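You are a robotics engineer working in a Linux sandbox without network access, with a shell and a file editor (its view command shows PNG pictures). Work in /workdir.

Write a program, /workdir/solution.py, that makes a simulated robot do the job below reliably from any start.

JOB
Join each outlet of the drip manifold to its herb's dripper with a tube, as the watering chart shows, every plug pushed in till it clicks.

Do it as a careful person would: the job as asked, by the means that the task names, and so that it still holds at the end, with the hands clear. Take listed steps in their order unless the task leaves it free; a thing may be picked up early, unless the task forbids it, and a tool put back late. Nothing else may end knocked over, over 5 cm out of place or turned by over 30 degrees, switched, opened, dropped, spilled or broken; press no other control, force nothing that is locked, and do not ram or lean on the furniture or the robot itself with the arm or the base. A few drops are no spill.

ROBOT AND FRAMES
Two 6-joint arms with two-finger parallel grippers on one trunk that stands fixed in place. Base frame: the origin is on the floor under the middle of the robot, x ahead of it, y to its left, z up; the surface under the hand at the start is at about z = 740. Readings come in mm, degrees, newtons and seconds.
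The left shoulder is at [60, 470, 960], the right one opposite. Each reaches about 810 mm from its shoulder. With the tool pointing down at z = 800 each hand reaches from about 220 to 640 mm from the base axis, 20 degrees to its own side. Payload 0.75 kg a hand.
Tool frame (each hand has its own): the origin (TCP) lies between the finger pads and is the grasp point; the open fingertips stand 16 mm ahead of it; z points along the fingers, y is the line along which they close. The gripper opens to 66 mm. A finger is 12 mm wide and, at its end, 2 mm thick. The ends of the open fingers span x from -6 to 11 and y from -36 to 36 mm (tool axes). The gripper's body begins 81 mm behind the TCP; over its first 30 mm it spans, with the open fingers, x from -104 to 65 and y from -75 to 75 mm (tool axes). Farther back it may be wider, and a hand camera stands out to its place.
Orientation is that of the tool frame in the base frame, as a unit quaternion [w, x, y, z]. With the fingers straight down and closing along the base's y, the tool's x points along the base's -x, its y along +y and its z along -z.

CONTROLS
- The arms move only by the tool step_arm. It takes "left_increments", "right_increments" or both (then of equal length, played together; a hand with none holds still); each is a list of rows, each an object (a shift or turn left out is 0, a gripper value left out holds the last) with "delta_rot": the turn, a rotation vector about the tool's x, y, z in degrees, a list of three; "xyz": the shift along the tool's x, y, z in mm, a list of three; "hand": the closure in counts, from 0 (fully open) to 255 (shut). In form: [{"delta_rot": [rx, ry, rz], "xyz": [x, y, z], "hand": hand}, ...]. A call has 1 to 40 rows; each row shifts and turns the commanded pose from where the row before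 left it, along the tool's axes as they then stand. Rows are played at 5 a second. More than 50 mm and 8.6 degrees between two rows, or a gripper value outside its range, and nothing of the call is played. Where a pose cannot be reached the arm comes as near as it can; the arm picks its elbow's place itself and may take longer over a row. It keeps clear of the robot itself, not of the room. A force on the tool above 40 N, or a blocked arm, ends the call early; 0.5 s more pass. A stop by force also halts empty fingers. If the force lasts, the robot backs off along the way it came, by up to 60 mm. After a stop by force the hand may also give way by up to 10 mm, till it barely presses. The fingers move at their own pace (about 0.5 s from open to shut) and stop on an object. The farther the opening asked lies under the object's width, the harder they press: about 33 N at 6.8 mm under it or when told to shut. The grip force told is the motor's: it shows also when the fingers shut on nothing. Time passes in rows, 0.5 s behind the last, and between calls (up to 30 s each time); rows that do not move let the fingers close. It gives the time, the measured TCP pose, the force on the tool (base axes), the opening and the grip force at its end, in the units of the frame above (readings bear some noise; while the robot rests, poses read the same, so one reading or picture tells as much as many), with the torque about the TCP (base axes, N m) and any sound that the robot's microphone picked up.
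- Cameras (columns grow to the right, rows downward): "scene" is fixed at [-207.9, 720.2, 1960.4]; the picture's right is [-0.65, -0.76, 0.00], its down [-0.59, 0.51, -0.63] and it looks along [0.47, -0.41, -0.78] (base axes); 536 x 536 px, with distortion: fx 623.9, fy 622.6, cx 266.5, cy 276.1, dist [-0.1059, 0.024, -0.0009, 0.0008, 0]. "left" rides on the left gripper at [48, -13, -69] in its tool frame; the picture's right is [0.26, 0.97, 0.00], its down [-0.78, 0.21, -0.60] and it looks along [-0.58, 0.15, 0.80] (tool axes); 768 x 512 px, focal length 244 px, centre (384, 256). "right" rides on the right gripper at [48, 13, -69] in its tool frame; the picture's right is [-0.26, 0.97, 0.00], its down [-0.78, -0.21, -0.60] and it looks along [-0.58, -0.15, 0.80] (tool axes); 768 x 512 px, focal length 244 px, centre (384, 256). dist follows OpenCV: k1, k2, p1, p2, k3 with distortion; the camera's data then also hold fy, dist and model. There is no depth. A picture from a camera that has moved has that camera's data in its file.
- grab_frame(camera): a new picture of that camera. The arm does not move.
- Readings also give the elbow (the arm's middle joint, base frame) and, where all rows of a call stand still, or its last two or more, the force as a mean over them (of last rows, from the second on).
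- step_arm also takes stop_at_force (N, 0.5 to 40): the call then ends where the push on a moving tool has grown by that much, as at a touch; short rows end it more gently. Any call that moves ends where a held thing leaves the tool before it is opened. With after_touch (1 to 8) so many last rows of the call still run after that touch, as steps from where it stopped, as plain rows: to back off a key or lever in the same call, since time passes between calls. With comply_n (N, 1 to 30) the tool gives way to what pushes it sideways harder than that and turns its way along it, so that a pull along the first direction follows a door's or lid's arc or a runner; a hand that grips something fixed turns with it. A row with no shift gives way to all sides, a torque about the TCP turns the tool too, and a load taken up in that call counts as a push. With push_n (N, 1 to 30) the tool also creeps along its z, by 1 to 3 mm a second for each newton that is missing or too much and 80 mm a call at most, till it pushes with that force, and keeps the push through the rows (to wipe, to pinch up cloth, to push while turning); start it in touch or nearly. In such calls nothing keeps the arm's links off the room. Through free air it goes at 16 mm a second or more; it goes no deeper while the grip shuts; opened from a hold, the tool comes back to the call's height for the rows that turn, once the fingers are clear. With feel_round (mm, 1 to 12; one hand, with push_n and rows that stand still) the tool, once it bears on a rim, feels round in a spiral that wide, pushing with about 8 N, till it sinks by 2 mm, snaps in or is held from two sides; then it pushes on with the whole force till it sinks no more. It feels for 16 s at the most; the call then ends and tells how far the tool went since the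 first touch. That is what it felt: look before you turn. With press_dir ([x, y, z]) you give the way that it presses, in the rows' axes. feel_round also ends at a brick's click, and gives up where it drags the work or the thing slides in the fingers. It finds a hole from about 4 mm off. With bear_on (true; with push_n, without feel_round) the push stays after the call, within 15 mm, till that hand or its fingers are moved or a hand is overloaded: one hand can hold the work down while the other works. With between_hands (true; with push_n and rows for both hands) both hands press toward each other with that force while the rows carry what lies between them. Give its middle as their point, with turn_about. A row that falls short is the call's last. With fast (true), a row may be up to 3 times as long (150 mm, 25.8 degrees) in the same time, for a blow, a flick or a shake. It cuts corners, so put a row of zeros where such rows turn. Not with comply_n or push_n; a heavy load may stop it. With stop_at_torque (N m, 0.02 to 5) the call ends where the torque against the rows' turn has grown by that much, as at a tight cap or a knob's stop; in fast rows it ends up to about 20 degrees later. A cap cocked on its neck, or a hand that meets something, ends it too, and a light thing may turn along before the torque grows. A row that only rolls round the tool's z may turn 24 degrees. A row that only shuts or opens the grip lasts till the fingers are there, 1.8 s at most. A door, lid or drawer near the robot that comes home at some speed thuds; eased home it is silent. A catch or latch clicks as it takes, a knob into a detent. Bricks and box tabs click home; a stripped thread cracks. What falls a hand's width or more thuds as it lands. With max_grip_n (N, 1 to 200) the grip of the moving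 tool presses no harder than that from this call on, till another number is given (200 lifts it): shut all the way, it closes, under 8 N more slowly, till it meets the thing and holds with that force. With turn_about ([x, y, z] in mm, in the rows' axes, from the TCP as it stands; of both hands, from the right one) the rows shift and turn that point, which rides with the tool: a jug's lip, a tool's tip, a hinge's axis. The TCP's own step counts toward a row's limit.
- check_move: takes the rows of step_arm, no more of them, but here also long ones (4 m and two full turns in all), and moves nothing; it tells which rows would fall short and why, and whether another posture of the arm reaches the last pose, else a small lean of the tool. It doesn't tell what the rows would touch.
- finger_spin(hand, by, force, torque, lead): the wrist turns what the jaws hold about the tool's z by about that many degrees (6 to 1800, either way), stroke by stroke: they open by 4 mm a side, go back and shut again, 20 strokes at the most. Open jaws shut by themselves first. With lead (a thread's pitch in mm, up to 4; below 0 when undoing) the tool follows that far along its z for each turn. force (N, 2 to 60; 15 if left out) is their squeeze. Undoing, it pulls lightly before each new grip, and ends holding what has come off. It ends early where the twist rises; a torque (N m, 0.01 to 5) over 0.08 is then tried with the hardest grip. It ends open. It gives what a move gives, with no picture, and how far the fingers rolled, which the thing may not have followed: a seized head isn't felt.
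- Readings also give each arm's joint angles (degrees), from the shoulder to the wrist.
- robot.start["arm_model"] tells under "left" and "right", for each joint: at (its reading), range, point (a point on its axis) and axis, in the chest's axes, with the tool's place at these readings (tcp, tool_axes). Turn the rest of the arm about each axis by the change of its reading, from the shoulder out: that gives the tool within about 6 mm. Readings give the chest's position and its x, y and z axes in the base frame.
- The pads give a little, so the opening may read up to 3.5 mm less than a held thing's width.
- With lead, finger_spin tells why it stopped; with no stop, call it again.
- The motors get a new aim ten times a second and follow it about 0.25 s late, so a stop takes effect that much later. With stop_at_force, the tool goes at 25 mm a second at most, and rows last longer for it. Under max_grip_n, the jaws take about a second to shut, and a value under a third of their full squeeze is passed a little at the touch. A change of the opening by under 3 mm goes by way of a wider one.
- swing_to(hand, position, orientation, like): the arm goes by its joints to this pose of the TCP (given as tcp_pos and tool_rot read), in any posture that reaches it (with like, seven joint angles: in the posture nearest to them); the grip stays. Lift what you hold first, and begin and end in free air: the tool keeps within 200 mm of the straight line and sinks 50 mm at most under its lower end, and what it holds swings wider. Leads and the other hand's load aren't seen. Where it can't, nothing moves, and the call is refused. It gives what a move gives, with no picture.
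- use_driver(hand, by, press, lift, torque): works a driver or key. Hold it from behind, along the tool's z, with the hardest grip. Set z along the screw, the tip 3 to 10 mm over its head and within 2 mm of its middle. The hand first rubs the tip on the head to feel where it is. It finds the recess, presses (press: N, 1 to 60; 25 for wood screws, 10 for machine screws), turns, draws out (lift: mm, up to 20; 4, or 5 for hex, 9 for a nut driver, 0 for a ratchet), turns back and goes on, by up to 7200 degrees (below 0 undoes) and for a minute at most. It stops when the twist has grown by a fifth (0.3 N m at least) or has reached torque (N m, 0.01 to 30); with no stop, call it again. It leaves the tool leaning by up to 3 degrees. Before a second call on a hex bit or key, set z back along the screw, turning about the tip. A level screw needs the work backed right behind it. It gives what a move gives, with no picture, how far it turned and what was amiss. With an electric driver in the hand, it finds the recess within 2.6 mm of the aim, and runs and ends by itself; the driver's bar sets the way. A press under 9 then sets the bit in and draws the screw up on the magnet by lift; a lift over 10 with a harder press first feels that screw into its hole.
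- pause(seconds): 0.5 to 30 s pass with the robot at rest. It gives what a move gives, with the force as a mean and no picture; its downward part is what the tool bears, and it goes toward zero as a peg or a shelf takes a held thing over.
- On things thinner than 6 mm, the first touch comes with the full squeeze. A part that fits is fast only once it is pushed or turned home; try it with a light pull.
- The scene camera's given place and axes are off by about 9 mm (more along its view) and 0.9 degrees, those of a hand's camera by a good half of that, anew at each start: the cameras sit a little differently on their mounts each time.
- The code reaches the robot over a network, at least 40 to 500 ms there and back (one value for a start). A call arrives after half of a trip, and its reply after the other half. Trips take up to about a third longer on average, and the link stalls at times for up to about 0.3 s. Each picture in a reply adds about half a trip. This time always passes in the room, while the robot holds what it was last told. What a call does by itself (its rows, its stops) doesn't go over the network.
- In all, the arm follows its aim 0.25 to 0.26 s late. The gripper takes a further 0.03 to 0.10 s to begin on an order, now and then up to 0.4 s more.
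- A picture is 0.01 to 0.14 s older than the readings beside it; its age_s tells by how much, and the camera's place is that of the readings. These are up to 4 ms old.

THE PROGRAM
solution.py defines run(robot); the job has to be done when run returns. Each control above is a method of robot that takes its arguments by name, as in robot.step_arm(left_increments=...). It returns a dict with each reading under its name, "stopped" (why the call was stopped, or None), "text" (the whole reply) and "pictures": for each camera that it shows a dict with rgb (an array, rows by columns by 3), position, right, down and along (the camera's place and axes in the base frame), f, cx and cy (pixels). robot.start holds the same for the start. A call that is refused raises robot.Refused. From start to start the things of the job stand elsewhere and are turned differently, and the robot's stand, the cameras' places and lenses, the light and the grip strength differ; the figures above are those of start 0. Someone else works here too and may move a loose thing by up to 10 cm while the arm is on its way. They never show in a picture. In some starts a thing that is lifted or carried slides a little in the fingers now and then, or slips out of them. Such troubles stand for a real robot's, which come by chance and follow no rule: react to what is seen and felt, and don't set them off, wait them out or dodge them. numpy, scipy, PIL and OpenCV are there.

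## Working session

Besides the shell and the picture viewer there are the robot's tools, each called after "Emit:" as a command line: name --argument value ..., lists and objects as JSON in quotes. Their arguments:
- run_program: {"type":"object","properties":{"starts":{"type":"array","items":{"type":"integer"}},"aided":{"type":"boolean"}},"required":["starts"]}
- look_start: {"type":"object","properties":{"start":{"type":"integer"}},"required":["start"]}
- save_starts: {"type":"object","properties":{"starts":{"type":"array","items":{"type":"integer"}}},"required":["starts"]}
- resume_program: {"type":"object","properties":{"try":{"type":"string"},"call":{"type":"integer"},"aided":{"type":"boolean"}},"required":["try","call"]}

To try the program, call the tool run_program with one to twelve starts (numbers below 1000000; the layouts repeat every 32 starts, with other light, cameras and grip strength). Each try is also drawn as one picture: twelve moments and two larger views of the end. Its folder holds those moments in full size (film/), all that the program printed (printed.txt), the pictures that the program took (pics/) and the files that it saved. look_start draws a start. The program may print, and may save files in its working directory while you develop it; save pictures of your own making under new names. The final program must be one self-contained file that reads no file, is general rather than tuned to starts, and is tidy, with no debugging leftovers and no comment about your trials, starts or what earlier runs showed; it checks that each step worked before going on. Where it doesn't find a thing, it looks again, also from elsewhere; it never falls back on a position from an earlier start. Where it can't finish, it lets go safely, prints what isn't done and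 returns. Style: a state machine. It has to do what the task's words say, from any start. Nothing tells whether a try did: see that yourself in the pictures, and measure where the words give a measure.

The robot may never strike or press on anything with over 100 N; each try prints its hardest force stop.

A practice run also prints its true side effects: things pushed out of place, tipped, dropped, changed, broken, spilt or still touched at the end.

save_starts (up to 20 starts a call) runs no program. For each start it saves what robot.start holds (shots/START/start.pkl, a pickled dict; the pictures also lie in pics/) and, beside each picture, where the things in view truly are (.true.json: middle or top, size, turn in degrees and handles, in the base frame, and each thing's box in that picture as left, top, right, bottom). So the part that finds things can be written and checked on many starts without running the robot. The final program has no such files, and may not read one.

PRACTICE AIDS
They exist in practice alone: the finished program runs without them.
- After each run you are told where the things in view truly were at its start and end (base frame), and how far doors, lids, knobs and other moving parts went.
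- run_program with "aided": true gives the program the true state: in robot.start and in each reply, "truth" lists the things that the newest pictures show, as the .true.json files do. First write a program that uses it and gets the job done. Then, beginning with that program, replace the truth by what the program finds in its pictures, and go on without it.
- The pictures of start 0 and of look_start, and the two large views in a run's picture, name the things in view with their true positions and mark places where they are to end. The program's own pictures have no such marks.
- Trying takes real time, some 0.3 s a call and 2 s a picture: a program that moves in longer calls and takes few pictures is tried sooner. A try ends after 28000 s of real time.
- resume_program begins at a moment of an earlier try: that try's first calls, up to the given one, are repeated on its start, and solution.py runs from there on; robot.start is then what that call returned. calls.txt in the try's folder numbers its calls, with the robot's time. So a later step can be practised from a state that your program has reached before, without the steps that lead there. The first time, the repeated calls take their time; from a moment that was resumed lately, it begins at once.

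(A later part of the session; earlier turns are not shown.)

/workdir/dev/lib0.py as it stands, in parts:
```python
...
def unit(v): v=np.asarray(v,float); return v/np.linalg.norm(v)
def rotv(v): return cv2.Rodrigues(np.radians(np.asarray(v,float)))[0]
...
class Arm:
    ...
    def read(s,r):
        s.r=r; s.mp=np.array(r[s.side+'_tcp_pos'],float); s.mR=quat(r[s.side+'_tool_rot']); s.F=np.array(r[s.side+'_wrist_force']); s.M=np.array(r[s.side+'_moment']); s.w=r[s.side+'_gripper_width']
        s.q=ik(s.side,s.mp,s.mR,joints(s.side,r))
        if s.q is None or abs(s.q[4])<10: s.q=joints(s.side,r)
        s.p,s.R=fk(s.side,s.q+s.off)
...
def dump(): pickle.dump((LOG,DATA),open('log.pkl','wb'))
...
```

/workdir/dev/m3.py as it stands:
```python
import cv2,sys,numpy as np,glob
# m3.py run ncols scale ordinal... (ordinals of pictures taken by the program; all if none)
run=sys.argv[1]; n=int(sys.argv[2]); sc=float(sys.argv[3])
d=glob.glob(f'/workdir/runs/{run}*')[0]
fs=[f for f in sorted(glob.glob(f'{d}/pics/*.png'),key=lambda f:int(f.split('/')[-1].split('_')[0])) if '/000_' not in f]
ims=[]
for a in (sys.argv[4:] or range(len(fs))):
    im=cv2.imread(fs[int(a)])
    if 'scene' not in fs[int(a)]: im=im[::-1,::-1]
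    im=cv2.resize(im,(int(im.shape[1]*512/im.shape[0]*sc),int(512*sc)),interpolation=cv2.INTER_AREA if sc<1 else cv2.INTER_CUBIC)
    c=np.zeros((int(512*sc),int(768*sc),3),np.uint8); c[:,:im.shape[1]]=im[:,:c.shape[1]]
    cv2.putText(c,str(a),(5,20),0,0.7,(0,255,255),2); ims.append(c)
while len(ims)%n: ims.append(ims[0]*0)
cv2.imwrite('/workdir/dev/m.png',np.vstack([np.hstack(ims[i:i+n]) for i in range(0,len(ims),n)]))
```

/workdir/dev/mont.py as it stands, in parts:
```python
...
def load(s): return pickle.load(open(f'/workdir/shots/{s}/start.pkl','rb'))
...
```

Emit:
run_program --starts '[0,1,2,3,4,5,6,7,8,9,10,11]' --aided true

```text
start 0: the program ran to its end; ended at 35 s after 24 calls; force stops 0; side effects: none; picture: runs/018_start0/film.png
truly, at the start (base frame, mm): drip tube middle [558.0, 322.0, 743.0]; tube plug middle [476.0, 317.0, 747.0], turned -117.0 degrees; tube plug middle [459.0, 283.0, 747.0], turned -117.0 degrees; drip tube middle [441.0, 471.0, 743.0]; tube plug middle [332.0, 452.0, 747.0], turned -57.0 degrees; tube plug middle [352.0, 420.0, 747.0], turned -57.0 degrees; drip tube middle [617.0, 572.0, 743.0]; tube plug middle [512.0, 543.0, 747.0], turned -64.0 degrees; tube plug middle [528.0, 509.0, 747.0], turned -64.0 degrees; drip tube middle [470.0, -190.0, 743.0]; tube plug middle [391.0, -111.0, 747.0], turned -124.0 degrees; tube plug middle [362.0, -163.0, 747.0], turned -116.0 degrees; drip tube middle [465.0, -244.0, 745.0]; tube plug middle [357.0, -236.0, 747.0], turned -85.0 degrees; tube plug middle [359.0, -277.0, 747.0], turned -80.0 degrees; drip tube middle [426.0, -341.0, 743.0]
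truly, at the end (base frame, mm): drip tube middle [558.0, 322.0, 743.0]; tube plug middle [476.0, 317.0, 747.0], turned -117.0 degrees; tube plug middle [459.0, 283.0, 747.0], turned -117.0 degrees; drip tube middle [441.0, 471.0, 743.0]; tube plug middle [332.0, 452.0, 747.0], turned -57.0 degrees; tube plug middle [352.0, 420.0, 747.0], turned -57.0 degrees; drip tube middle [617.0, 572.0, 743.0]; tube plug middle [512.0, 543.0, 747.0], turned -64.0 degrees; tube plug middle [528.0, 509.0, 747.0], turned -64.0 degrees; drip tube middle [470.0, -190.0, 743.0]; tube plug middle [391.0, -111.0, 747.0], turned -124.0 degrees; tube plug middle [362.0, -163.0, 747.0], turned -116.0 degrees; drip tube middle [465.0, -244.0, 745.0]; tube plug middle [357.0, -236.0, 747.0], turned -85.0 degrees; tube plug middle [359.0, -277.0, 747.0], turned -80.0 degrees; drip tube middle [426.0, -341.0, 743.0]

start 1: the program ran to its end; ended at 36 s after 24 calls; force stops 0; side effects: none; picture: runs/018_start1/film.png
truly, at the start (base frame, mm): drip tube middle [489.0, 327.0, 743.0]; tube plug middle [384.0, 302.0, 747.0], turned -71.0 degrees; tube plug middle [397.0, 266.0, 747.0], turned -71.0 degrees; drip tube middle [486.0, 434.0, 743.0]; tube plug middle [380.0, 418.0, 747.0], turned -74.0 degrees; tube plug middle [383.0, 402.0, 747.0], turned -80.0 degrees; drip tube middle [515.0, 513.0, 745.0]; tube plug middle [420.0, 553.0, 749.0], turned 58.0 degrees; tube plug middle [411.0, 538.0, 747.0], turned 82.0 degrees; drip tube middle [595.0, -209.0, 757.0]; tube plug middle [511.0, -197.0, 747.0], turned -114.0 degrees; tube plug middle [496.0, -232.0, 747.0], turned -114.0 degrees; drip tube middle [419.0, -228.0, 743.0]; tube plug middle [345.0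, -148.0, 747.0], turned -127.0 degrees; tube plug middle [323.0, -178.0, 747.0], turned -127.0 degrees; drip tube middle [603.0, -337.0, 743.0]
truly, at the end (base frame, mm): drip tube middle [489.0, 327.0, 743.0]; tube plug middle [384.0, 302.0, 747.0], turned -71.0 degrees; drip tube middle [486.0, 434.0, 743.0]; tube plug middle [380.0, 418.0, 747.0], turned -74.0 degrees; tube plug middle [383.0, 402.0, 747.0], turned -80.0 degrees; drip tube middle [515.0, 513.0, 745.0]; tube plug middle [420.0, 553.0, 749.0], turned 58.0 degrees; tube plug middle [411.0, 538.0, 747.0], turned 82.0 degrees; drip tube middle [595.0, -209.0, 757.0]; tube plug middle [511.0, -197.0, 747.0], turned -114.0 degrees; tube plug middle [496.0, -232.0, 747.0], turned -114.0 degrees; drip tube middle [419.0, -228.0, 743.0]; tube plug middle [345.0, -148.0, 747.0], turned -127.0 degrees; tube plug middle [323.0, -178.0, 747.0], turned -127.0 degrees; drip tube middle [603.0, -337.0, 743.0]; tube plug middle [494.0, -323.0, 747.0], turned -87.0 degrees

start 2: the program ran to its end; ended at 34 s after 24 calls; force stops 0; side effects: none; picture: runs/018_start2/film.png
truly, at the start (base frame, mm): drip tube middle [536.0, 374.0, 743.0]; tube plug middle [425.0, 378.0, 747.0], turned -59.0 degrees; tube plug middle [444.0, 346.0, 747.0], turned -59.0 degrees; drip tube middle [652.0, 401.0, 743.0]; tube plug middle [550.0, 439.0, 747.0], turned -101.0 degrees; tube plug middle [543.0, 402.0, 747.0], turned -101.0 degrees; drip tube middle [446.0, 426.0, 743.0]; tube plug middle [353.0, 464.0, 747.0], turned -118.0 degrees; tube plug middle [335.0, 431.0, 747.0], turned -118.0 degrees; drip tube middle [473.0, -128.0, 770.0]; tube plug middle [389.0, -70.0, 747.0],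 turned -104.0 degrees; tube plug middle [378.0, -107.0, 747.0], turned -105.0 degrees; drip tube middle [579.0, -223.0, 743.0]; tube plug middle [478.0, -262.0, 747.0], turned -59.0 degrees; tube plug middle [497.0, -294.0, 747.0], turned -59.0 degrees; drip tube middle [410.0, -360.0, 743.0]
truly, at the end (base frame, mm): drip tube middle [536.0, 374.0, 743.0]; tube plug middle [425.0, 378.0, 747.0], turned -59.0 degrees; tube plug middle [444.0, 346.0, 747.0], turned -59.0 degrees; drip tube middle [652.0, 401.0, 743.0]; tube plug middle [550.0, 439.0, 747.0], turned -101.0 degrees; tube plug middle [543.0, 402.0, 747.0], turned -101.0 degrees; drip tube middle [446.0, 426.0, 743.0]; tube plug middle [353.0, 464.0, 747.0], turned -118.0 degrees; tube plug middle [335.0, 431.0, 747.0], turned -118.0 degrees; drip tube middle [473.0, -128.0, 770.0]; tube plug middle [389.0, -70.0, 747.0], turned -104.0 degrees; tube plug middle [378.0, -107.0, 747.0], turned -105.0 degrees; drip tube middle [579.0, -223.0, 743.0]; tube plug middle [478.0, -262.0, 747.0], turned -59.0 degrees; tube plug middle [497.0, -294.0, 747.0], turned -59.0 degrees; drip tube middle [410.0, -360.0, 743.0]

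start 3: the program ran to its end; ended at 30 s after 24 calls; force stops 0; side effects: none; picture: runs/018_start3/film.png
truly, at the start (base frame, mm): drip tube middle [516.0, 357.0, 743.0]; tube plug middle [411.0, 386.0, 747.0], turned -95.0 degrees; tube plug middle [408.0, 348.0, 747.0], turned -96.0 degrees; drip tube middle [406.0, 406.0, 743.0]; tube plug middle [319.0, 443.0, 747.0], turned -128.0 degrees; tube plug middle [296.0, 414.0, 747.0], turned -128.0 degrees; drip tube middle [630.0, 475.0, 743.0]; tube plug middle [533.0, 525.0, 747.0], turned -107.0 degrees; tube plug middle [522.0, 488.0, 747.0], turned -107.0 degrees; drip tube middle [632.0, -180.0, 743.0]; tube plug middle [522.0, -201.0, 747.0], turned -52.0 degrees; tube plug middle [546.0, -231.0, 747.0], turned -52.0 degrees; drip tube middle [516.0, -192.0, 749.0]; tube plug middle [419.0, -147.0, 747.0], turned -107.0 degrees; tube plug middle [408.0, -183.0, 747.0], turned -107.0 degrees; drip tube middle [550.0, -315.0, 743.0]
truly, at the end (base frame, mm): drip tube middle [516.0, 357.0, 743.0]; tube plug middle [411.0, 386.0, 747.0], turned -95.0 degrees; tube plug middle [408.0, 348.0, 747.0], turned -96.0 degrees; drip tube middle [406.0, 406.0, 743.0]; tube plug middle [319.0, 443.0, 747.0], turned -128.0 degrees; tube plug middle [296.0, 414.0, 747.0], turned -128.0 degrees; drip tube middle [630.0, 475.0, 743.0]; tube plug middle [533.0, 525.0, 747.0], turned -107.0 degrees; tube plug middle [522.0, 488.0, 747.0], turned -107.0 degrees; drip tube middle [632.0, -180.0, 743.0]; tube plug middle [522.0, -201.0, 747.0], turned -52.0 degrees; tube plug middle [546.0, -231.0, 747.0], turned -52.0 degrees; drip tube middle [516.0, -192.0, 749.0]; tube plug middle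 [419.0, -147.0, 747.0], turned -107.0 degrees; tube plug middle [408.0, -183.0, 747.0], turned -107.0 degrees; drip tube middle [550.0, -315.0, 743.0]

start 4: the program ran to its end; ended at 30 s after 24 calls; force stops 0; side effects: none; picture: runs/018_start4/film.png
truly, at the start (base frame, mm): drip tube middle [534.0, 413.0, 743.0]; tube plug middle [436.0, 361.0, 747.0], turned -54.0 degrees; tube plug middle [457.0, 343.0, 747.0], turned -61.0 degrees; drip tube middle [436.0, 393.0, 745.0]; tube plug middle [335.0, 385.0, 747.0], turned -90.0 degrees; tube plug middle [335.0, 347.0, 747.0], turned -92.0 degrees; drip tube middle [510.0, 464.0, 746.0]; tube plug middle [409.0, 500.0, 747.0], turned -98.0 degrees; tube plug middle [400.0, 462.0, 747.0], turned -97.0 degrees; drip tube middle [424.0, -46.0, 743.0]; tube plug middle [316.0, -27.0, 747.0], turned -89.0 degrees; tube plug middle [317.0, -65.0, 747.0], turned -89.0 degrees; drip tube middle [506.0, -133.0, 743.0]; tube plug middle [395.0, -131.0, 747.0], turned -71.0 degrees; tube plug middle [407.0, -167.0, 747.0], turned -71.0 degrees; drip tube middle [475.0, -287.0, 743.0]
truly, at the end (base frame, mm): drip tube middle [534.0, 413.0, 743.0]; tube plug middle [436.0, 361.0, 747.0], turned -54.0 degrees; tube plug middle [457.0, 343.0, 747.0], turned -61.0 degrees; drip tube middle [436.0, 393.0, 745.0]; tube plug middle [335.0, 385.0, 747.0], turned -90.0 degrees; tube plug middle [335.0, 347.0, 747.0], turned -92.0 degrees; drip tube middle [510.0, 464.0, 746.0]; tube plug middle [409.0, 500.0, 747.0], turned -98.0 degrees; tube plug middle [400.0, 462.0, 747.0], turned -97.0 degrees; drip tube middle [424.0, -46.0, 743.0]; tube plug middle [316.0, -27.0, 747.0], turned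 -89.0 degrees; tube plug middle [317.0, -65.0, 747.0], turned -89.0 degrees; drip tube middle [506.0, -133.0, 743.0]; tube plug middle [395.0, -131.0, 747.0], turned -71.0 degrees; tube plug middle [407.0, -167.0, 747.0], turned -71.0 degrees; drip tube middle [475.0, -287.0, 743.0]

start 5: the program ran to its end; ended at 30 s after 24 calls; force stops 0; side effects: none; picture: runs/018_start5/film.png
truly, at the start (base frame, mm): drip tube middle [425.0, 462.0, 743.0]; tube plug middle [318.0, 450.0, 747.0], turned -73.0 degrees; tube plug middle [324.0, 416.0, 747.0], turned -73.0 degrees; drip tube middle [520.0, 505.0, 745.0]; tube plug middle [407.0, 495.0, 747.0], turned -75.0 degrees; tube plug middle [435.0, 434.0, 748.0], turned -63.0 degrees; drip tube middle [403.0, 539.0, 743.0]; tube plug middle [294.0, 547.0, 747.0], turned -84.0 degrees; tube plug middle [298.0, 509.0, 747.0], turned -84.0 degrees; drip tube middle [468.0, -73.0, 748.0]; tube plug middle [402.0, -23.0, 747.0], turned -61.0 degrees; tube plug middle [420.0, -56.0, 747.0], turned -61.0 degrees; drip tube middle [520.0, -169.0, 743.0]; tube plug middle [411.0, -165.0, 747.0], turned -82.0 degrees; tube plug middle [416.0, -202.0, 747.0], turned -82.0 degrees; drip tube middle [458.0, -273.0, 743.0]
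truly, at the end (base frame, mm): drip tube middle [468.0, -73.0, 748.0]; tube plug middle [402.0, -23.0, 747.0], turned -61.0 degrees; tube plug middle [420.0, -56.0, 747.0], turned -61.0 degrees; drip tube middle [520.0, -169.0, 743.0]; tube plug middle [411.0, -165.0, 747.0], turned -82.0 degrees; tube plug middle [416.0, -202.0, 747.0], turned -82.0 degrees; drip tube middle [458.0, -273.0, 743.0]; tube plug middle [349.0, -276.0, 747.0], turned -78.0 degrees; tube plug middle [357.0, -313.0, 747.0], turned -78.0 degrees; drip manifold middle [428.0, 144.0, 764.0], turned -89.0 degrees; herb trough middle [543.0, 120.0, 794.0], turned -92.0 degrees; roof board middle [505.0, -475.0, 767.0], turned 0.0 degrees; watering chart middle [736.0, -8.0, 873.0], turned -87.0 degrees; side board middle [505.0, -523.0, 767.0], turned 0.0 degrees; shelf board middle [505.0, -571.0, 767.0], turned 0.0 degrees; roof board middle [505.0, -619.0, 767.0], turned 0.0 degrees

start 6: the program ran to its end; ended at 31 s after 24 calls; force stops 0; side effects: none; picture: runs/018_start6/film.png
truly, at the start (base frame, mm): drip tube middle [539.0, 329.0, 745.0]; tube plug middle [432.0, 331.0, 747.0], turned -83.0 degrees; tube plug middle [433.0, 308.0, 747.0], turned -86.0 degrees; drip tube middle [538.0, 362.0, 748.0]; tube plug middle [458.0, 432.0, 747.0], turned 42.0 degrees; tube plug middle [447.0, 416.0, 748.0], turned 66.0 degrees; drip tube middle [439.0, 459.0, 743.0]; tube plug middle [365.0, 427.0, 747.0], turned -99.0 degrees; tube plug middle [359.0, 389.0, 747.0], turned -98.0 degrees; drip tube middle [547.0, -164.0, 743.0]; tube plug middle [435.0, -166.0, 747.0], turned -57.0 degrees; tube plug middle [456.0, -198.0, 747.0], turned -57.0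 degrees; drip tube middle [401.0, -253.0, 743.0]; tube plug middle [294.0, -280.0, 747.0], turned -62.0 degrees; tube plug middle [311.0, -313.0, 747.0], turned -62.0 degrees; drip tube middle [513.0, -385.0, 743.0]
truly, at the end (base frame, mm): drip tube middle [539.0, 329.0, 745.0]; tube plug middle [432.0, 331.0, 747.0], turned -83.0 degrees; tube plug middle [433.0, 308.0, 747.0], turned -86.0 degrees; drip tube middle [538.0, 362.0, 748.0]; tube plug middle [458.0, 432.0, 747.0], turned 42.0 degrees; tube plug middle [447.0, 416.0, 748.0], turned 66.0 degrees; drip tube middle [439.0, 459.0, 743.0]; tube plug middle [365.0, 427.0, 747.0], turned -99.0 degrees; tube plug middle [359.0, 389.0, 747.0], turned -98.0 degrees; drip tube middle [547.0, -164.0, 743.0]; tube plug middle [435.0, -166.0, 747.0], turned -57.0 degrees; tube plug middle [456.0, -198.0, 747.0], turned -57.0 degrees; drip tube middle [401.0, -253.0, 743.0]; tube plug middle [294.0, -280.0, 747.0], turned -62.0 degrees; tube plug middle [311.0, -313.0, 747.0], turned -62.0 degrees; drip tube middle [513.0, -385.0, 743.0]

start 7: the program ran to its end; ended at 36 s after 24 calls; force stops 0; side effects: none; picture: runs/018_start7/film.png
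truly, at the start (base frame, mm): drip tube middle [548.0, 322.0, 743.0]; tube plug middle [456.0, 375.0, 747.0], turned -116.0 degrees; tube plug middle [439.0, 341.0, 747.0], turned -117.0 degrees; drip tube middle [579.0, 430.0, 743.0]; tube plug middle [475.0, 462.0, 747.0], turned -97.0 degrees; tube plug middle [470.0, 425.0, 747.0], turned -97.0 degrees; drip tube middle [416.0, 487.0, 743.0]; tube plug middle [318.0, 512.0, 747.0], turned -110.0 degrees; tube plug middle [305.0, 477.0, 747.0], turned -110.0 degrees; drip tube middle [438.0, -219.0, 743.0]; tube plug middle [335.0, -182.0, 747.0], turned -99.0 degrees; tube plug middle [329.0, -220.0, 747.0], turned -99.0 degrees; drip tube middle [476.0, -327.0, 743.0]; tube plug middle [369.0, -306.0, 747.0], turned -91.0 degrees; tube plug middle [368.0, -344.0, 747.0], turned -91.0 degrees; drip tube middle [608.0, -370.0, 743.0]
truly, at the end (base frame, mm): drip tube middle [548.0, 322.0, 743.0]; tube plug middle [456.0, 375.0, 747.0], turned -116.0 degrees; tube plug middle [439.0, 341.0, 747.0], turned -117.0 degrees; drip tube middle [579.0, 430.0, 743.0]; tube plug middle [475.0, 462.0, 747.0], turned -97.0 degrees; tube plug middle [470.0, 425.0, 747.0], turned -97.0 degrees; drip tube middle [416.0, 487.0, 743.0]; drip tube middle [438.0, -219.0, 743.0]; tube plug middle [335.0, -182.0, 747.0], turned -99.0 degrees; tube plug middle [329.0, -220.0, 747.0], turned -99.0 degrees; drip tube middle [476.0, -327.0, 743.0]; tube plug middle [369.0, -306.0, 747.0], turned -91.0 degrees; tube plug middle [368.0, -344.0, 747.0], turned -91.0 degrees; drip tube middle [608.0, -370.0, 743.0]; tube plug middle [500.0, -359.0, 747.0], turned -85.0 degrees; tube plug middle [503.0, -397.0, 747.0], turned -85.0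 degrees

start 8: the program ran to its end; ended at 32 s after 24 calls; force stops 0; side effects: none; picture: runs/018_start8/film.png
truly, at the start (base frame, mm): drip tube middle [606.0, 476.0, 743.0]; tube plug middle [509.0, 427.0, 747.0], turned -52.0 degrees; tube plug middle [528.0, 400.0, 747.0], turned -55.0 degrees; drip tube middle [416.0, 466.0, 743.0]; tube plug middle [365.0, 567.0, 747.0], turned -142.0 degrees; tube plug middle [312.0, 512.0, 747.0], turned -127.0 degrees; drip tube middle [424.0, 433.0, 749.0]; tube plug middle [316.0, 449.0, 748.0], turned -88.0 degrees; tube plug middle [318.0, 413.0, 747.0], turned -90.0 degrees; drip tube middle [414.0, -192.0, 743.0]; tube plug middle [330.0, -122.0, 747.0], turned -120.0 degrees; tube plug middle [311.0, -155.0, 747.0], turned -120.0 degrees; drip tube middle [592.0, -192.0, 743.0]; tube plug middle [499.0, -246.0, 747.0], turned -49.0 degrees; tube plug middle [514.0, -267.0, 747.0], turned -56.0 degrees; drip tube middle [456.0, -317.0, 743.0]
truly, at the end (base frame, mm): drip tube middle [606.0, 476.0, 743.0]; tube plug middle [509.0, 427.0, 747.0], turned -52.0 degrees; tube plug middle [528.0, 400.0, 747.0], turned -55.0 degrees; drip tube middle [416.0, 466.0, 743.0]; tube plug middle [365.0, 567.0, 747.0], turned -142.0 degrees; tube plug middle [312.0, 512.0, 747.0], turned -127.0 degrees; drip tube middle [424.0, 433.0, 749.0]; tube plug middle [316.0, 449.0, 748.0], turned -88.0 degrees; tube plug middle [318.0, 413.0, 747.0], turned -90.0 degrees; drip tube middle [414.0, -192.0, 743.0]; tube plug middle [330.0, -122.0, 747.0], turned -120.0 degrees; tube plug middle [311.0, -155.0, 747.0], turned -120.0 degrees; drip tube middle [592.0, -192.0, 743.0]; tube plug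 middle [499.0, -246.0, 747.0], turned -49.0 degrees; tube plug middle [514.0, -267.0, 747.0], turned -56.0 degrees; drip tube middle [456.0, -317.0, 743.0]

start 9: the program ran to its end; ended at 42 s after 24 calls; force stops 0; side effects: none; picture: runs/018_start9/film.png
truly, at the start (base frame, mm): drip tube middle [541.0, 264.0, 778.0]; tube plug middle [454.0, 307.0, 747.0], turned -106.0 degrees; tube plug middle [444.0, 270.0, 747.0], turned -106.0 degrees; drip tube middle [679.0, 385.0, 743.0]; tube plug middle [599.0, 459.0, 747.0], turned -123.0 degrees; tube plug middle [578.0, 428.0, 747.0], turned -123.0 degrees; drip tube middle [478.0, 424.0, 743.0]; tube plug middle [374.0, 457.0, 747.0], turned -97.0 degrees; tube plug middle [369.0, 420.0, 747.0], turned -97.0 degrees; drip tube middle [463.0, -136.0, 743.0]; tube plug middle [365.0, -109.0, 747.0], turned -57.0 degrees; tube plug middle [385.0, -141.0, 747.0], turned -57.0 degrees; drip tube middle [449.0, -300.0, 743.0]; tube plug middle [343.0, -273.0, 747.0], turned -94.0 degrees; tube plug middle [340.0, -310.0, 747.0], turned -94.0 degrees; drip tube middle [550.0, -403.0, 743.0]
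truly, at the end (base frame, mm): drip tube middle [541.0, 264.0, 778.0]; tube plug middle [454.0, 307.0, 747.0], turned -106.0 degrees; tube plug middle [444.0, 270.0, 747.0], turned -106.0 degrees; drip tube middle [679.0, 385.0, 743.0]; tube plug middle [599.0, 459.0, 747.0], turned -123.0 degrees; tube plug middle [578.0, 428.0, 747.0], turned -123.0 degrees; drip tube middle [478.0, 424.0, 743.0]; tube plug middle [374.0, 457.0, 747.0], turned -97.0 degrees; tube plug middle [369.0, 420.0, 747.0], turned -97.0 degrees; drip tube middle [463.0, -136.0, 743.0]; tube plug middle [365.0, -109.0, 747.0], turned -57.0 degrees; tube plug middle [385.0, -141.0, 747.0], turned -57.0 degrees; drip tube middle [449.0, -300.0, 743.0]; tube plug middle [343.0, -273.0, 747.0], turned -94.0 degrees; tube plug middle [340.0, -310.0, 747.0], turned -94.0 degrees; drip tube middle [550.0, -403.0, 743.0]

start 10: the program ran to its end; ended at 37 s after 24 calls; force stops 0; side effects: none; picture: runs/018_start10/film.png
truly, at the start (base frame, mm): drip tube middle [524.0, 364.0, 743.0]; tube plug middle [420.0, 332.0, 747.0], turned -63.0 degrees; tube plug middle [437.0, 299.0, 747.0], turned -63.0 degrees; drip tube middle [426.0, 368.0, 743.0]; tube plug middle [323.0, 336.0, 747.0], turned -67.0 degrees; tube plug middle [338.0, 301.0, 747.0], turned -67.0 degrees; drip tube middle [535.0, 536.0, 743.0]; tube plug middle [426.0, 535.0, 747.0], turned -79.0 degrees; tube plug middle [433.0, 498.0, 747.0], turned -79.0 degrees; drip tube middle [481.0, -259.0, 748.0]; tube plug middle [452.0, -161.0, 749.0], turned 3.0 degrees; tube plug middle [430.0, -165.0, 747.0], turned 35.0 degrees; drip tube middle [414.0, -231.0, 751.0]; tube plug middle [311.0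, -246.0, 748.0], turned 90.0 degrees; tube plug middle [312.0, -263.0, 747.0], turned 114.0 degrees; drip tube middle [425.0, -360.0, 743.0]
truly, at the end (base frame, mm): drip tube middle [524.0, 364.0, 743.0]; tube plug middle [420.0, 332.0, 747.0], turned -63.0 degrees; tube plug middle [437.0, 299.0, 747.0], turned -63.0 degrees; drip tube middle [426.0, 368.0, 743.0]; tube plug middle [323.0, 336.0, 747.0], turned -67.0 degrees; tube plug middle [338.0, 301.0, 747.0], turned -67.0 degrees; drip tube middle [535.0, 536.0, 743.0]; tube plug middle [426.0, 535.0, 747.0], turned -79.0 degrees; tube plug middle [433.0, 498.0, 747.0], turned -79.0 degrees; drip tube middle [481.0, -259.0, 748.0]; tube plug middle [452.0, -161.0, 749.0], turned 3.0 degrees; tube plug middle [430.0, -165.0, 747.0], turned 35.0 degrees; drip tube middle [414.0, -231.0, 751.0]; tube plug middle [311.0, -246.0, 748.0], turned 90.0 degrees; tube plug middle [312.0, -263.0, 747.0], turned 114.0 degrees; drip tube middle [425.0, -360.0, 743.0]

start 11: the program ran to its end; ended at 32 s after 24 calls; force stops 0; side effects: none; picture: runs/018_start11/film.png
truly, at the start (base frame, mm): drip tube middle [488.0, 293.0, 743.0]; tube plug middle [422.0, 286.0, 747.0], turned -127.0 degrees; tube plug middle [399.0, 256.0, 747.0], turned -127.0 degrees; drip tube middle [441.0, 411.0, 743.0]; tube plug middle [332.0, 403.0, 747.0], turned -75.0 degrees; tube plug middle [342.0, 366.0, 747.0], turned -75.0 degrees; drip tube middle [594.0, 543.0, 743.0]; tube plug middle [488.0, 521.0, 747.0], turned -68.0 degrees; tube plug middle [502.0, 486.0, 747.0], turned -68.0 degrees; drip tube middle [401.0, -116.0, 743.0]; tube plug middle [300.0, -76.0, 747.0], turned -102.0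 degrees; tube plug middle [292.0, -113.0, 747.0], turned -102.0 degrees; drip tube middle [504.0, -252.0, 743.0]; tube plug middle [396.0, -238.0, 747.0], turned -87.0 degrees; tube plug middle [398.0, -276.0, 747.0], turned -87.0 degrees; drip tube middle [423.0, -393.0, 743.0]
truly, at the end (base frame, mm): drip tube middle [488.0, 293.0, 743.0]; tube plug middle [422.0, 286.0, 747.0], turned -127.0 degrees; tube plug middle [399.0, 256.0, 747.0], turned -127.0 degrees; drip tube middle [441.0, 411.0, 743.0]; drip tube middle [594.0, 543.0, 743.0]; tube plug middle [488.0, 521.0, 747.0], turned -68.0 degrees; tube plug middle [502.0, 486.0, 747.0], turned -68.0 degrees; drip tube middle [401.0, -116.0, 743.0]; tube plug middle [300.0, -76.0, 747.0], turned -102.0 degrees; tube plug middle [292.0, -113.0, 747.0], turned -102.0 degrees; drip tube middle [504.0, -252.0, 743.0]; tube plug middle [396.0, -238.0, 747.0], turned -87.0 degrees; tube plug middle [398.0, -276.0, 747.0], turned -87.0 degrees; drip tube middle [423.0, -393.0, 743.0]; tube plug middle [324.0, -348.0, 747.0], turned -104.0 degrees; tube plug middle [314.0, -385.0, 747.0], turned -104.0 degrees
```

```bash
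cd /workdir; python3 - <<'E'
import pickle,numpy as np
for s in range(12):
    D=pickle.load(open(f'runs/018_start{s}/d.pkl','rb')); T={}
    for d in D:
        for t in d['truth']:
            if t['name'] in('drip manifold','herb trough','watering chart'): T[t['name']]=t
    print(s,[(k[:9],t['centre'],t['yaw']) for k,t in T.items()])
    if s==5: print(T)
E
python3 dev/m3.py 018_start5 4 0.55
```

```text
0 []
1 []
2 []
3 []
4 []
5 []
{}
6 []
7 []
8 []
9 []
10 []
11 []
```

View /workdir/dev/m.png

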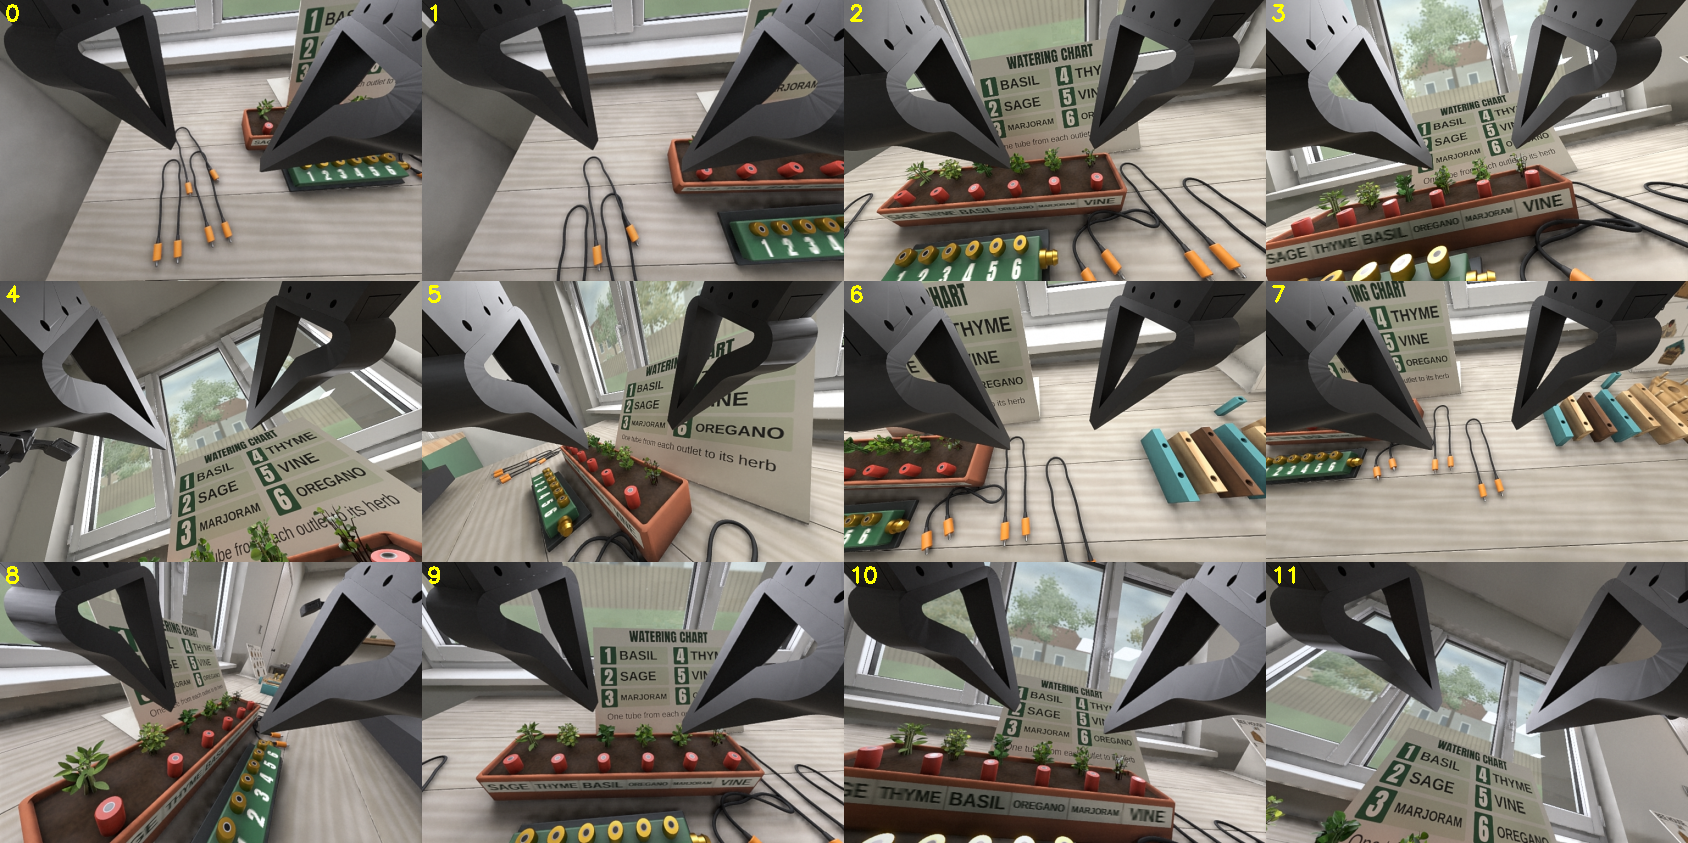

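```bash
cd /workdir; cat > dev/e.py <<'E'
exec(open('dev/lib0.py').read())
np.set_printoptions(precision=2)
def mountR(side):
    s=1 if side=='left' else -1
    r=unit([0.256*s,0.9667,0]); a=unit([-0.577,0.153*s,0.802]); a=unit(a-r*(a@r)); return np.array([r,np.cross(a,r),a]).T
def proj(t,C,P):
    Q=(P-t)@C; return Q[...,:2]/Q[...,2:]*243.9+[384,256]
ims=[]; data=[]
for s in range(12):
    D=pickle.load(open(f'runs/018_start{s}/d.pkl','rb')); st=pickle.load(open(f'shots/{s}/start.pkl','rb'))
    for side,idx in (('left',(0,1)),('right',(6,7))):
        g=np.max([D[i]['pic']['rgb'].max(2) for i in idx]+[st['pictures'][side]['rgb'].max(2)],0)
        data.append((side,g))
        m=(cv2.GaussianBlur(g,(0,0),1)<115).astype(np.uint8); m=cv2.morphologyEx(m,cv2.MORPH_OPEN,np.ones((3,3)))
        vis=cv2.cvtColor(g,cv2.COLOR_GRAY2BGR)
        C=mountR(side); t=np.array([48,-13 if side=='left' else 13,-69.])
        for u in proj(t,C,np.array([[x,y,16.] for x in(11,-6) for y in(33,-33)])): cv2.circle(vis,tuple(int(x) for x in u),3,(0,0,255),-1)
        ims.append(vis[::-1,::-1][170:370,200:580])
pickle.dump(data,open('dev/fing.pkl','wb'))
cv2.imwrite('dev/m.png',np.vstack([np.hstack(ims[i:i+4]) for i in range(0,16,4)]))
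E
python3 dev/e.py
```

```text
(no output)
```

View /workdir/dev/m.png

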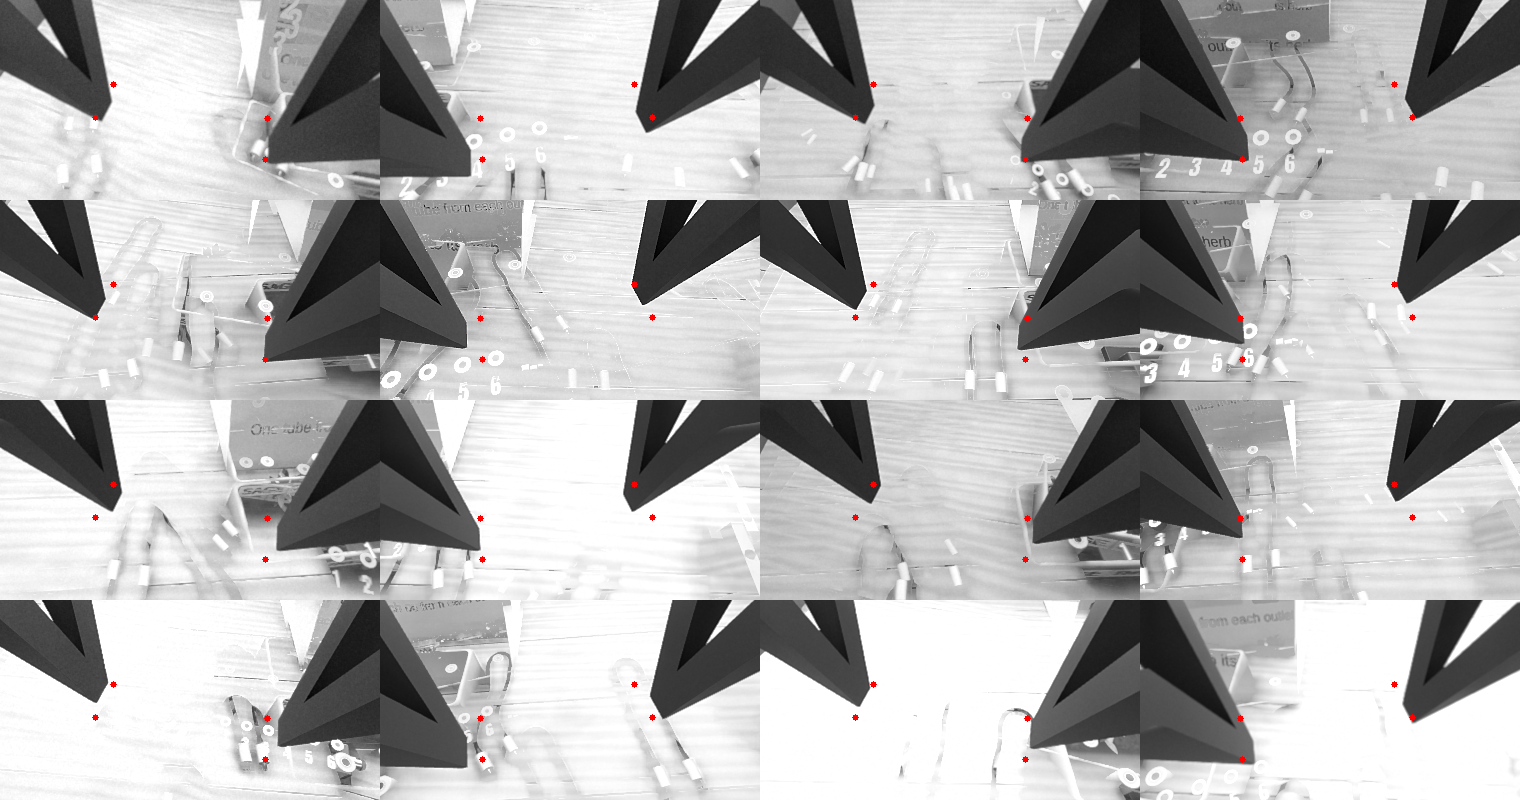

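```bash
cd /workdir; cat > dev/e.py <<'E'
exec(open('dev/lib0.py').read())
np.set_printoptions(precision=2)
def mountR(side):
    s=1 if side=='left' else -1
    r=unit([0.256*s,0.9667,0]); a=unit([-0.577,0.153*s,0.802]); a=unit(a-r*(a@r)); return np.array([r,np.cross(a,r),a]).T
def proj(t,C,P):
    Q=(P-t)@C; return Q[...,:2]/Q[...,2:]*243.9+[384,256]
data=pickle.load(open('dev/fing.pkl','rb'))
for s in range(12,32):
    st=pickle.load(open(f'shots/{s}/start.pkl','rb'))
    for side in ('left','right'): data.append((side,st['pictures'][side]['rgb'].max(2)))
def samp(g,P): return cv2.remap(g,P[...,0].astype(np.float32),P[...,1].astype(np.float32),cv2.INTER_LINEAR)
# per finger: corner A(cam side), corner B, point on outer edge, point on inner edge
def model(m):
    m=m.reshape(2,4,3); return m
M=np.array([[[7,33,16],[-3,33,16],[14,45,-10],[-9,33,-10]],[[7,-33,16],[-3,-33,16],[14,-45,-10],[-9,-33,-10]]],float)
def edges(M):
    out=[]
    for f in M:
        for a,b,ts in ((f[0],f[1],np.linspace(.2,.8,6)),(f[0],f[2],np.linspace(.15,1,10)),(f[1],f[3],np.linspace(.1,1,10))):
            out.append((a+ts[:,None]*(b-a),b-a,f.mean(0)))
    return out
def normals(t,C,M):
    U=[];N=[];P=[]
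    for pts,d,c in edges(M):
        u=proj(t,C,pts); e=unit(u[-1]-u[0]); n=np.array([e[1],-e[0]])
        if (proj(t,C,c)-u[0])@n>0: n=-n
        U.append(u); N.append(np.tile(n,(len(u),1))); P.append(pts)
    return np.vstack(U),np.vstack(N),np.vstack(P)
cams=[]
G=np.stack(np.meshgrid(*[np.arange(-12,12.1,1.5)]*3),-1).reshape(-1,3)
obs=[]
for side,g in data:
    g=np.minimum(g,150).astype(np.float32); C=mountR(side); t=np.array([48,-13 if side=='left' else 13,-69.])
    U,N,P=normals(t,C,M); u=proj((t+G)[:,None],C,P[None]); gb=cv2.GaussianBlur(g,(0,0),2)
    sc=(samp(gb,u+4*N)-samp(gb,u-4*N)).mean(1); cams.append(np.r_[G[sc.argmax()],0,0,0])
cams=np.array(cams)
def cam(i,c):
    side=data[i][0]; return np.array([48,-13 if side=='left' else 13,-69.])+c[:3],rotv(c[3:])@mountR(side)
from scipy.sparse import lil_matrix
for rng in (10,6,3,3):
    obs=[]
    for i,(side,g) in enumerate(data):
        U,N,P=normals(*cam(i,cams[i]),M); ts=np.arange(-rng,rng+.01,.25)
        g=g.astype(np.float32); pr=lambda o:samp(g,U[:,None]+(ts+o)[None,:,None]*N[:,None])
        d=pr(1)-pr(-1); d=d*(pr(-3)<110); k=d.argmax(1); obs.append((U+ts[k][:,None]*N,N,(d.max(1)>30)*1.))
    def mk(z):
        m=M.copy(); m[:,:,0]=z[:8].reshape(2,4); m[:,2,1]=z[8:10]; m[:,:2,2]=z[10:14].reshape(2,2); m[:,3,1]=z[14:16]; return m
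    def res(z):
        m=mk(z); P=np.vstack([e[0] for e in edges(m)]); o=[]
        for i,(u,n,w) in enumerate(obs):
            c=z[16+6*i:22+6*i]; o+=[((proj(*cam(i,c),P)-u)*n).sum(1)*w*2,c/[4,4,4,.5,.5,.5]]
        return np.concatenate(o+[(z[10:14]-16)*3])
    z=np.r_[M[:,:,0].ravel(),M[:,2,1],M[:,:2,2].ravel(),M[:,3,1],cams.ravel()]
    S=lil_matrix((len(res(z)),len(z))); S[:,:16]=1
    for i in range(len(data)): S[58*i:58*i+58,16+6*i:22+6*i]=1
    r=least_squares(res,z,jac_sparsity=S,loss='soft_l1',max_nfev=40); M=mk(r.x); cams=r.x[16:].reshape(-1,6)
    e=r.fun[:-4].reshape(-1,58)[:,:52]/2; print(rng,np.median(np.abs(e[:24])),np.sqrt((e[:24]**2).mean()),np.median(np.abs(e[24:])))
print(M); print(cams[:24]); print(cams.mean(0),cams.std(0),np.median(cams,0))
E
time python3 dev/e.py
```

```text
10 0.16383160695954746 1.0614802183824168 0.18218002479542011
6 0.15602605728190844 0.5954853256766011 0.15202426246665007
3 0.16229641914199092 0.3401746447447782 0.12932188744263645
3 0.17874007638070963 0.33708553438572997 0.14106927230193006
[[[  8.18  33.    16.1 ]
  [ -2.19  33.    16.12]
  [ 13.36  44.56 -10.  ]
  [-10.27  34.92 -10.  ]]

 [[  8.23 -33.    16.08]
  [ -2.03 -33.    15.99]
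  [ 13.58 -44.11 -10.  ]
  [-10.1  -34.82 -10.  ]]]
[[-3.17  2.44 -3.19  0.37  0.21  0.07]
 [-7.25 -3.93 -1.19  0.39 -0.26 -0.33]
 [-0.77 -0.64 -8.96 -0.73  0.02  0.18]
 [-2.71  1.91 -0.86 -0.1  -0.6   0.08]
 [-3.7  -0.31 -0.66 -0.09  0.14  0.03]
 [ 0.23 -2.94  4.64  0.28  0.06  0.4 ]
 [ 1.23 -2.24 -2.18  0.2  -0.15 -0.11]
 [ 3.12  0.68 -0.54 -0.43  0.02  0.34]
 [ 0.78  4.49 -3.09 -0.05  1.01  0.16]
 [ 4.88 -2.48 -8.62 -0.31 -0.03  0.7 ]
 [ 4.49  2.73 -1.79  0.21  0.19 -0.42]
 [ 8.43 -0.52 -5.08 -0.11 -0.3   0.1 ]
 [-1.19  2.02  7.64  0.1   0.2  -0.09]
 [-8.71 -2.49 10.11 -0.23 -0.15 -0.12]
 [ 1.24  1.23  2.91  0.25 -0.64 -0.03]
 [-2.83  3.38 -6.99  0.06 -0.1   0.46]
 [ 4.21 -1.11  2.9   0.15 -0.1  -0.59]
 [-5.26  0.72  1.22 -0.41 -0.34 -0.12]
 [ 0.58 -1.13 -4.05  0.07 -0.15 -0.06]
 [ 0.08  2.15 -5.73 -0.02  0.23  0.08]
 [ 2.51 -2.46 -3.59  0.28  0.24 -0.06]
 [ 1.34  0.09 -3.02 -0.45  0.    0.65]
 [ 0.53  1.78 -7.1   0.33  0.4  -0.15]
 [ 7.57 -6.27 -1.57  0.35 -0.18 -0.14]]
[-0.22  0.03 -1.35 -0.02  0.01 -0.01] [4.54 3.13 5.27 0.35 0.32 0.44] [-0.1   0.02 -1.21 -0.   -0.03 -0.03]
real	0m18.465s
user	0m18.419s
sys	0m0.205s
```

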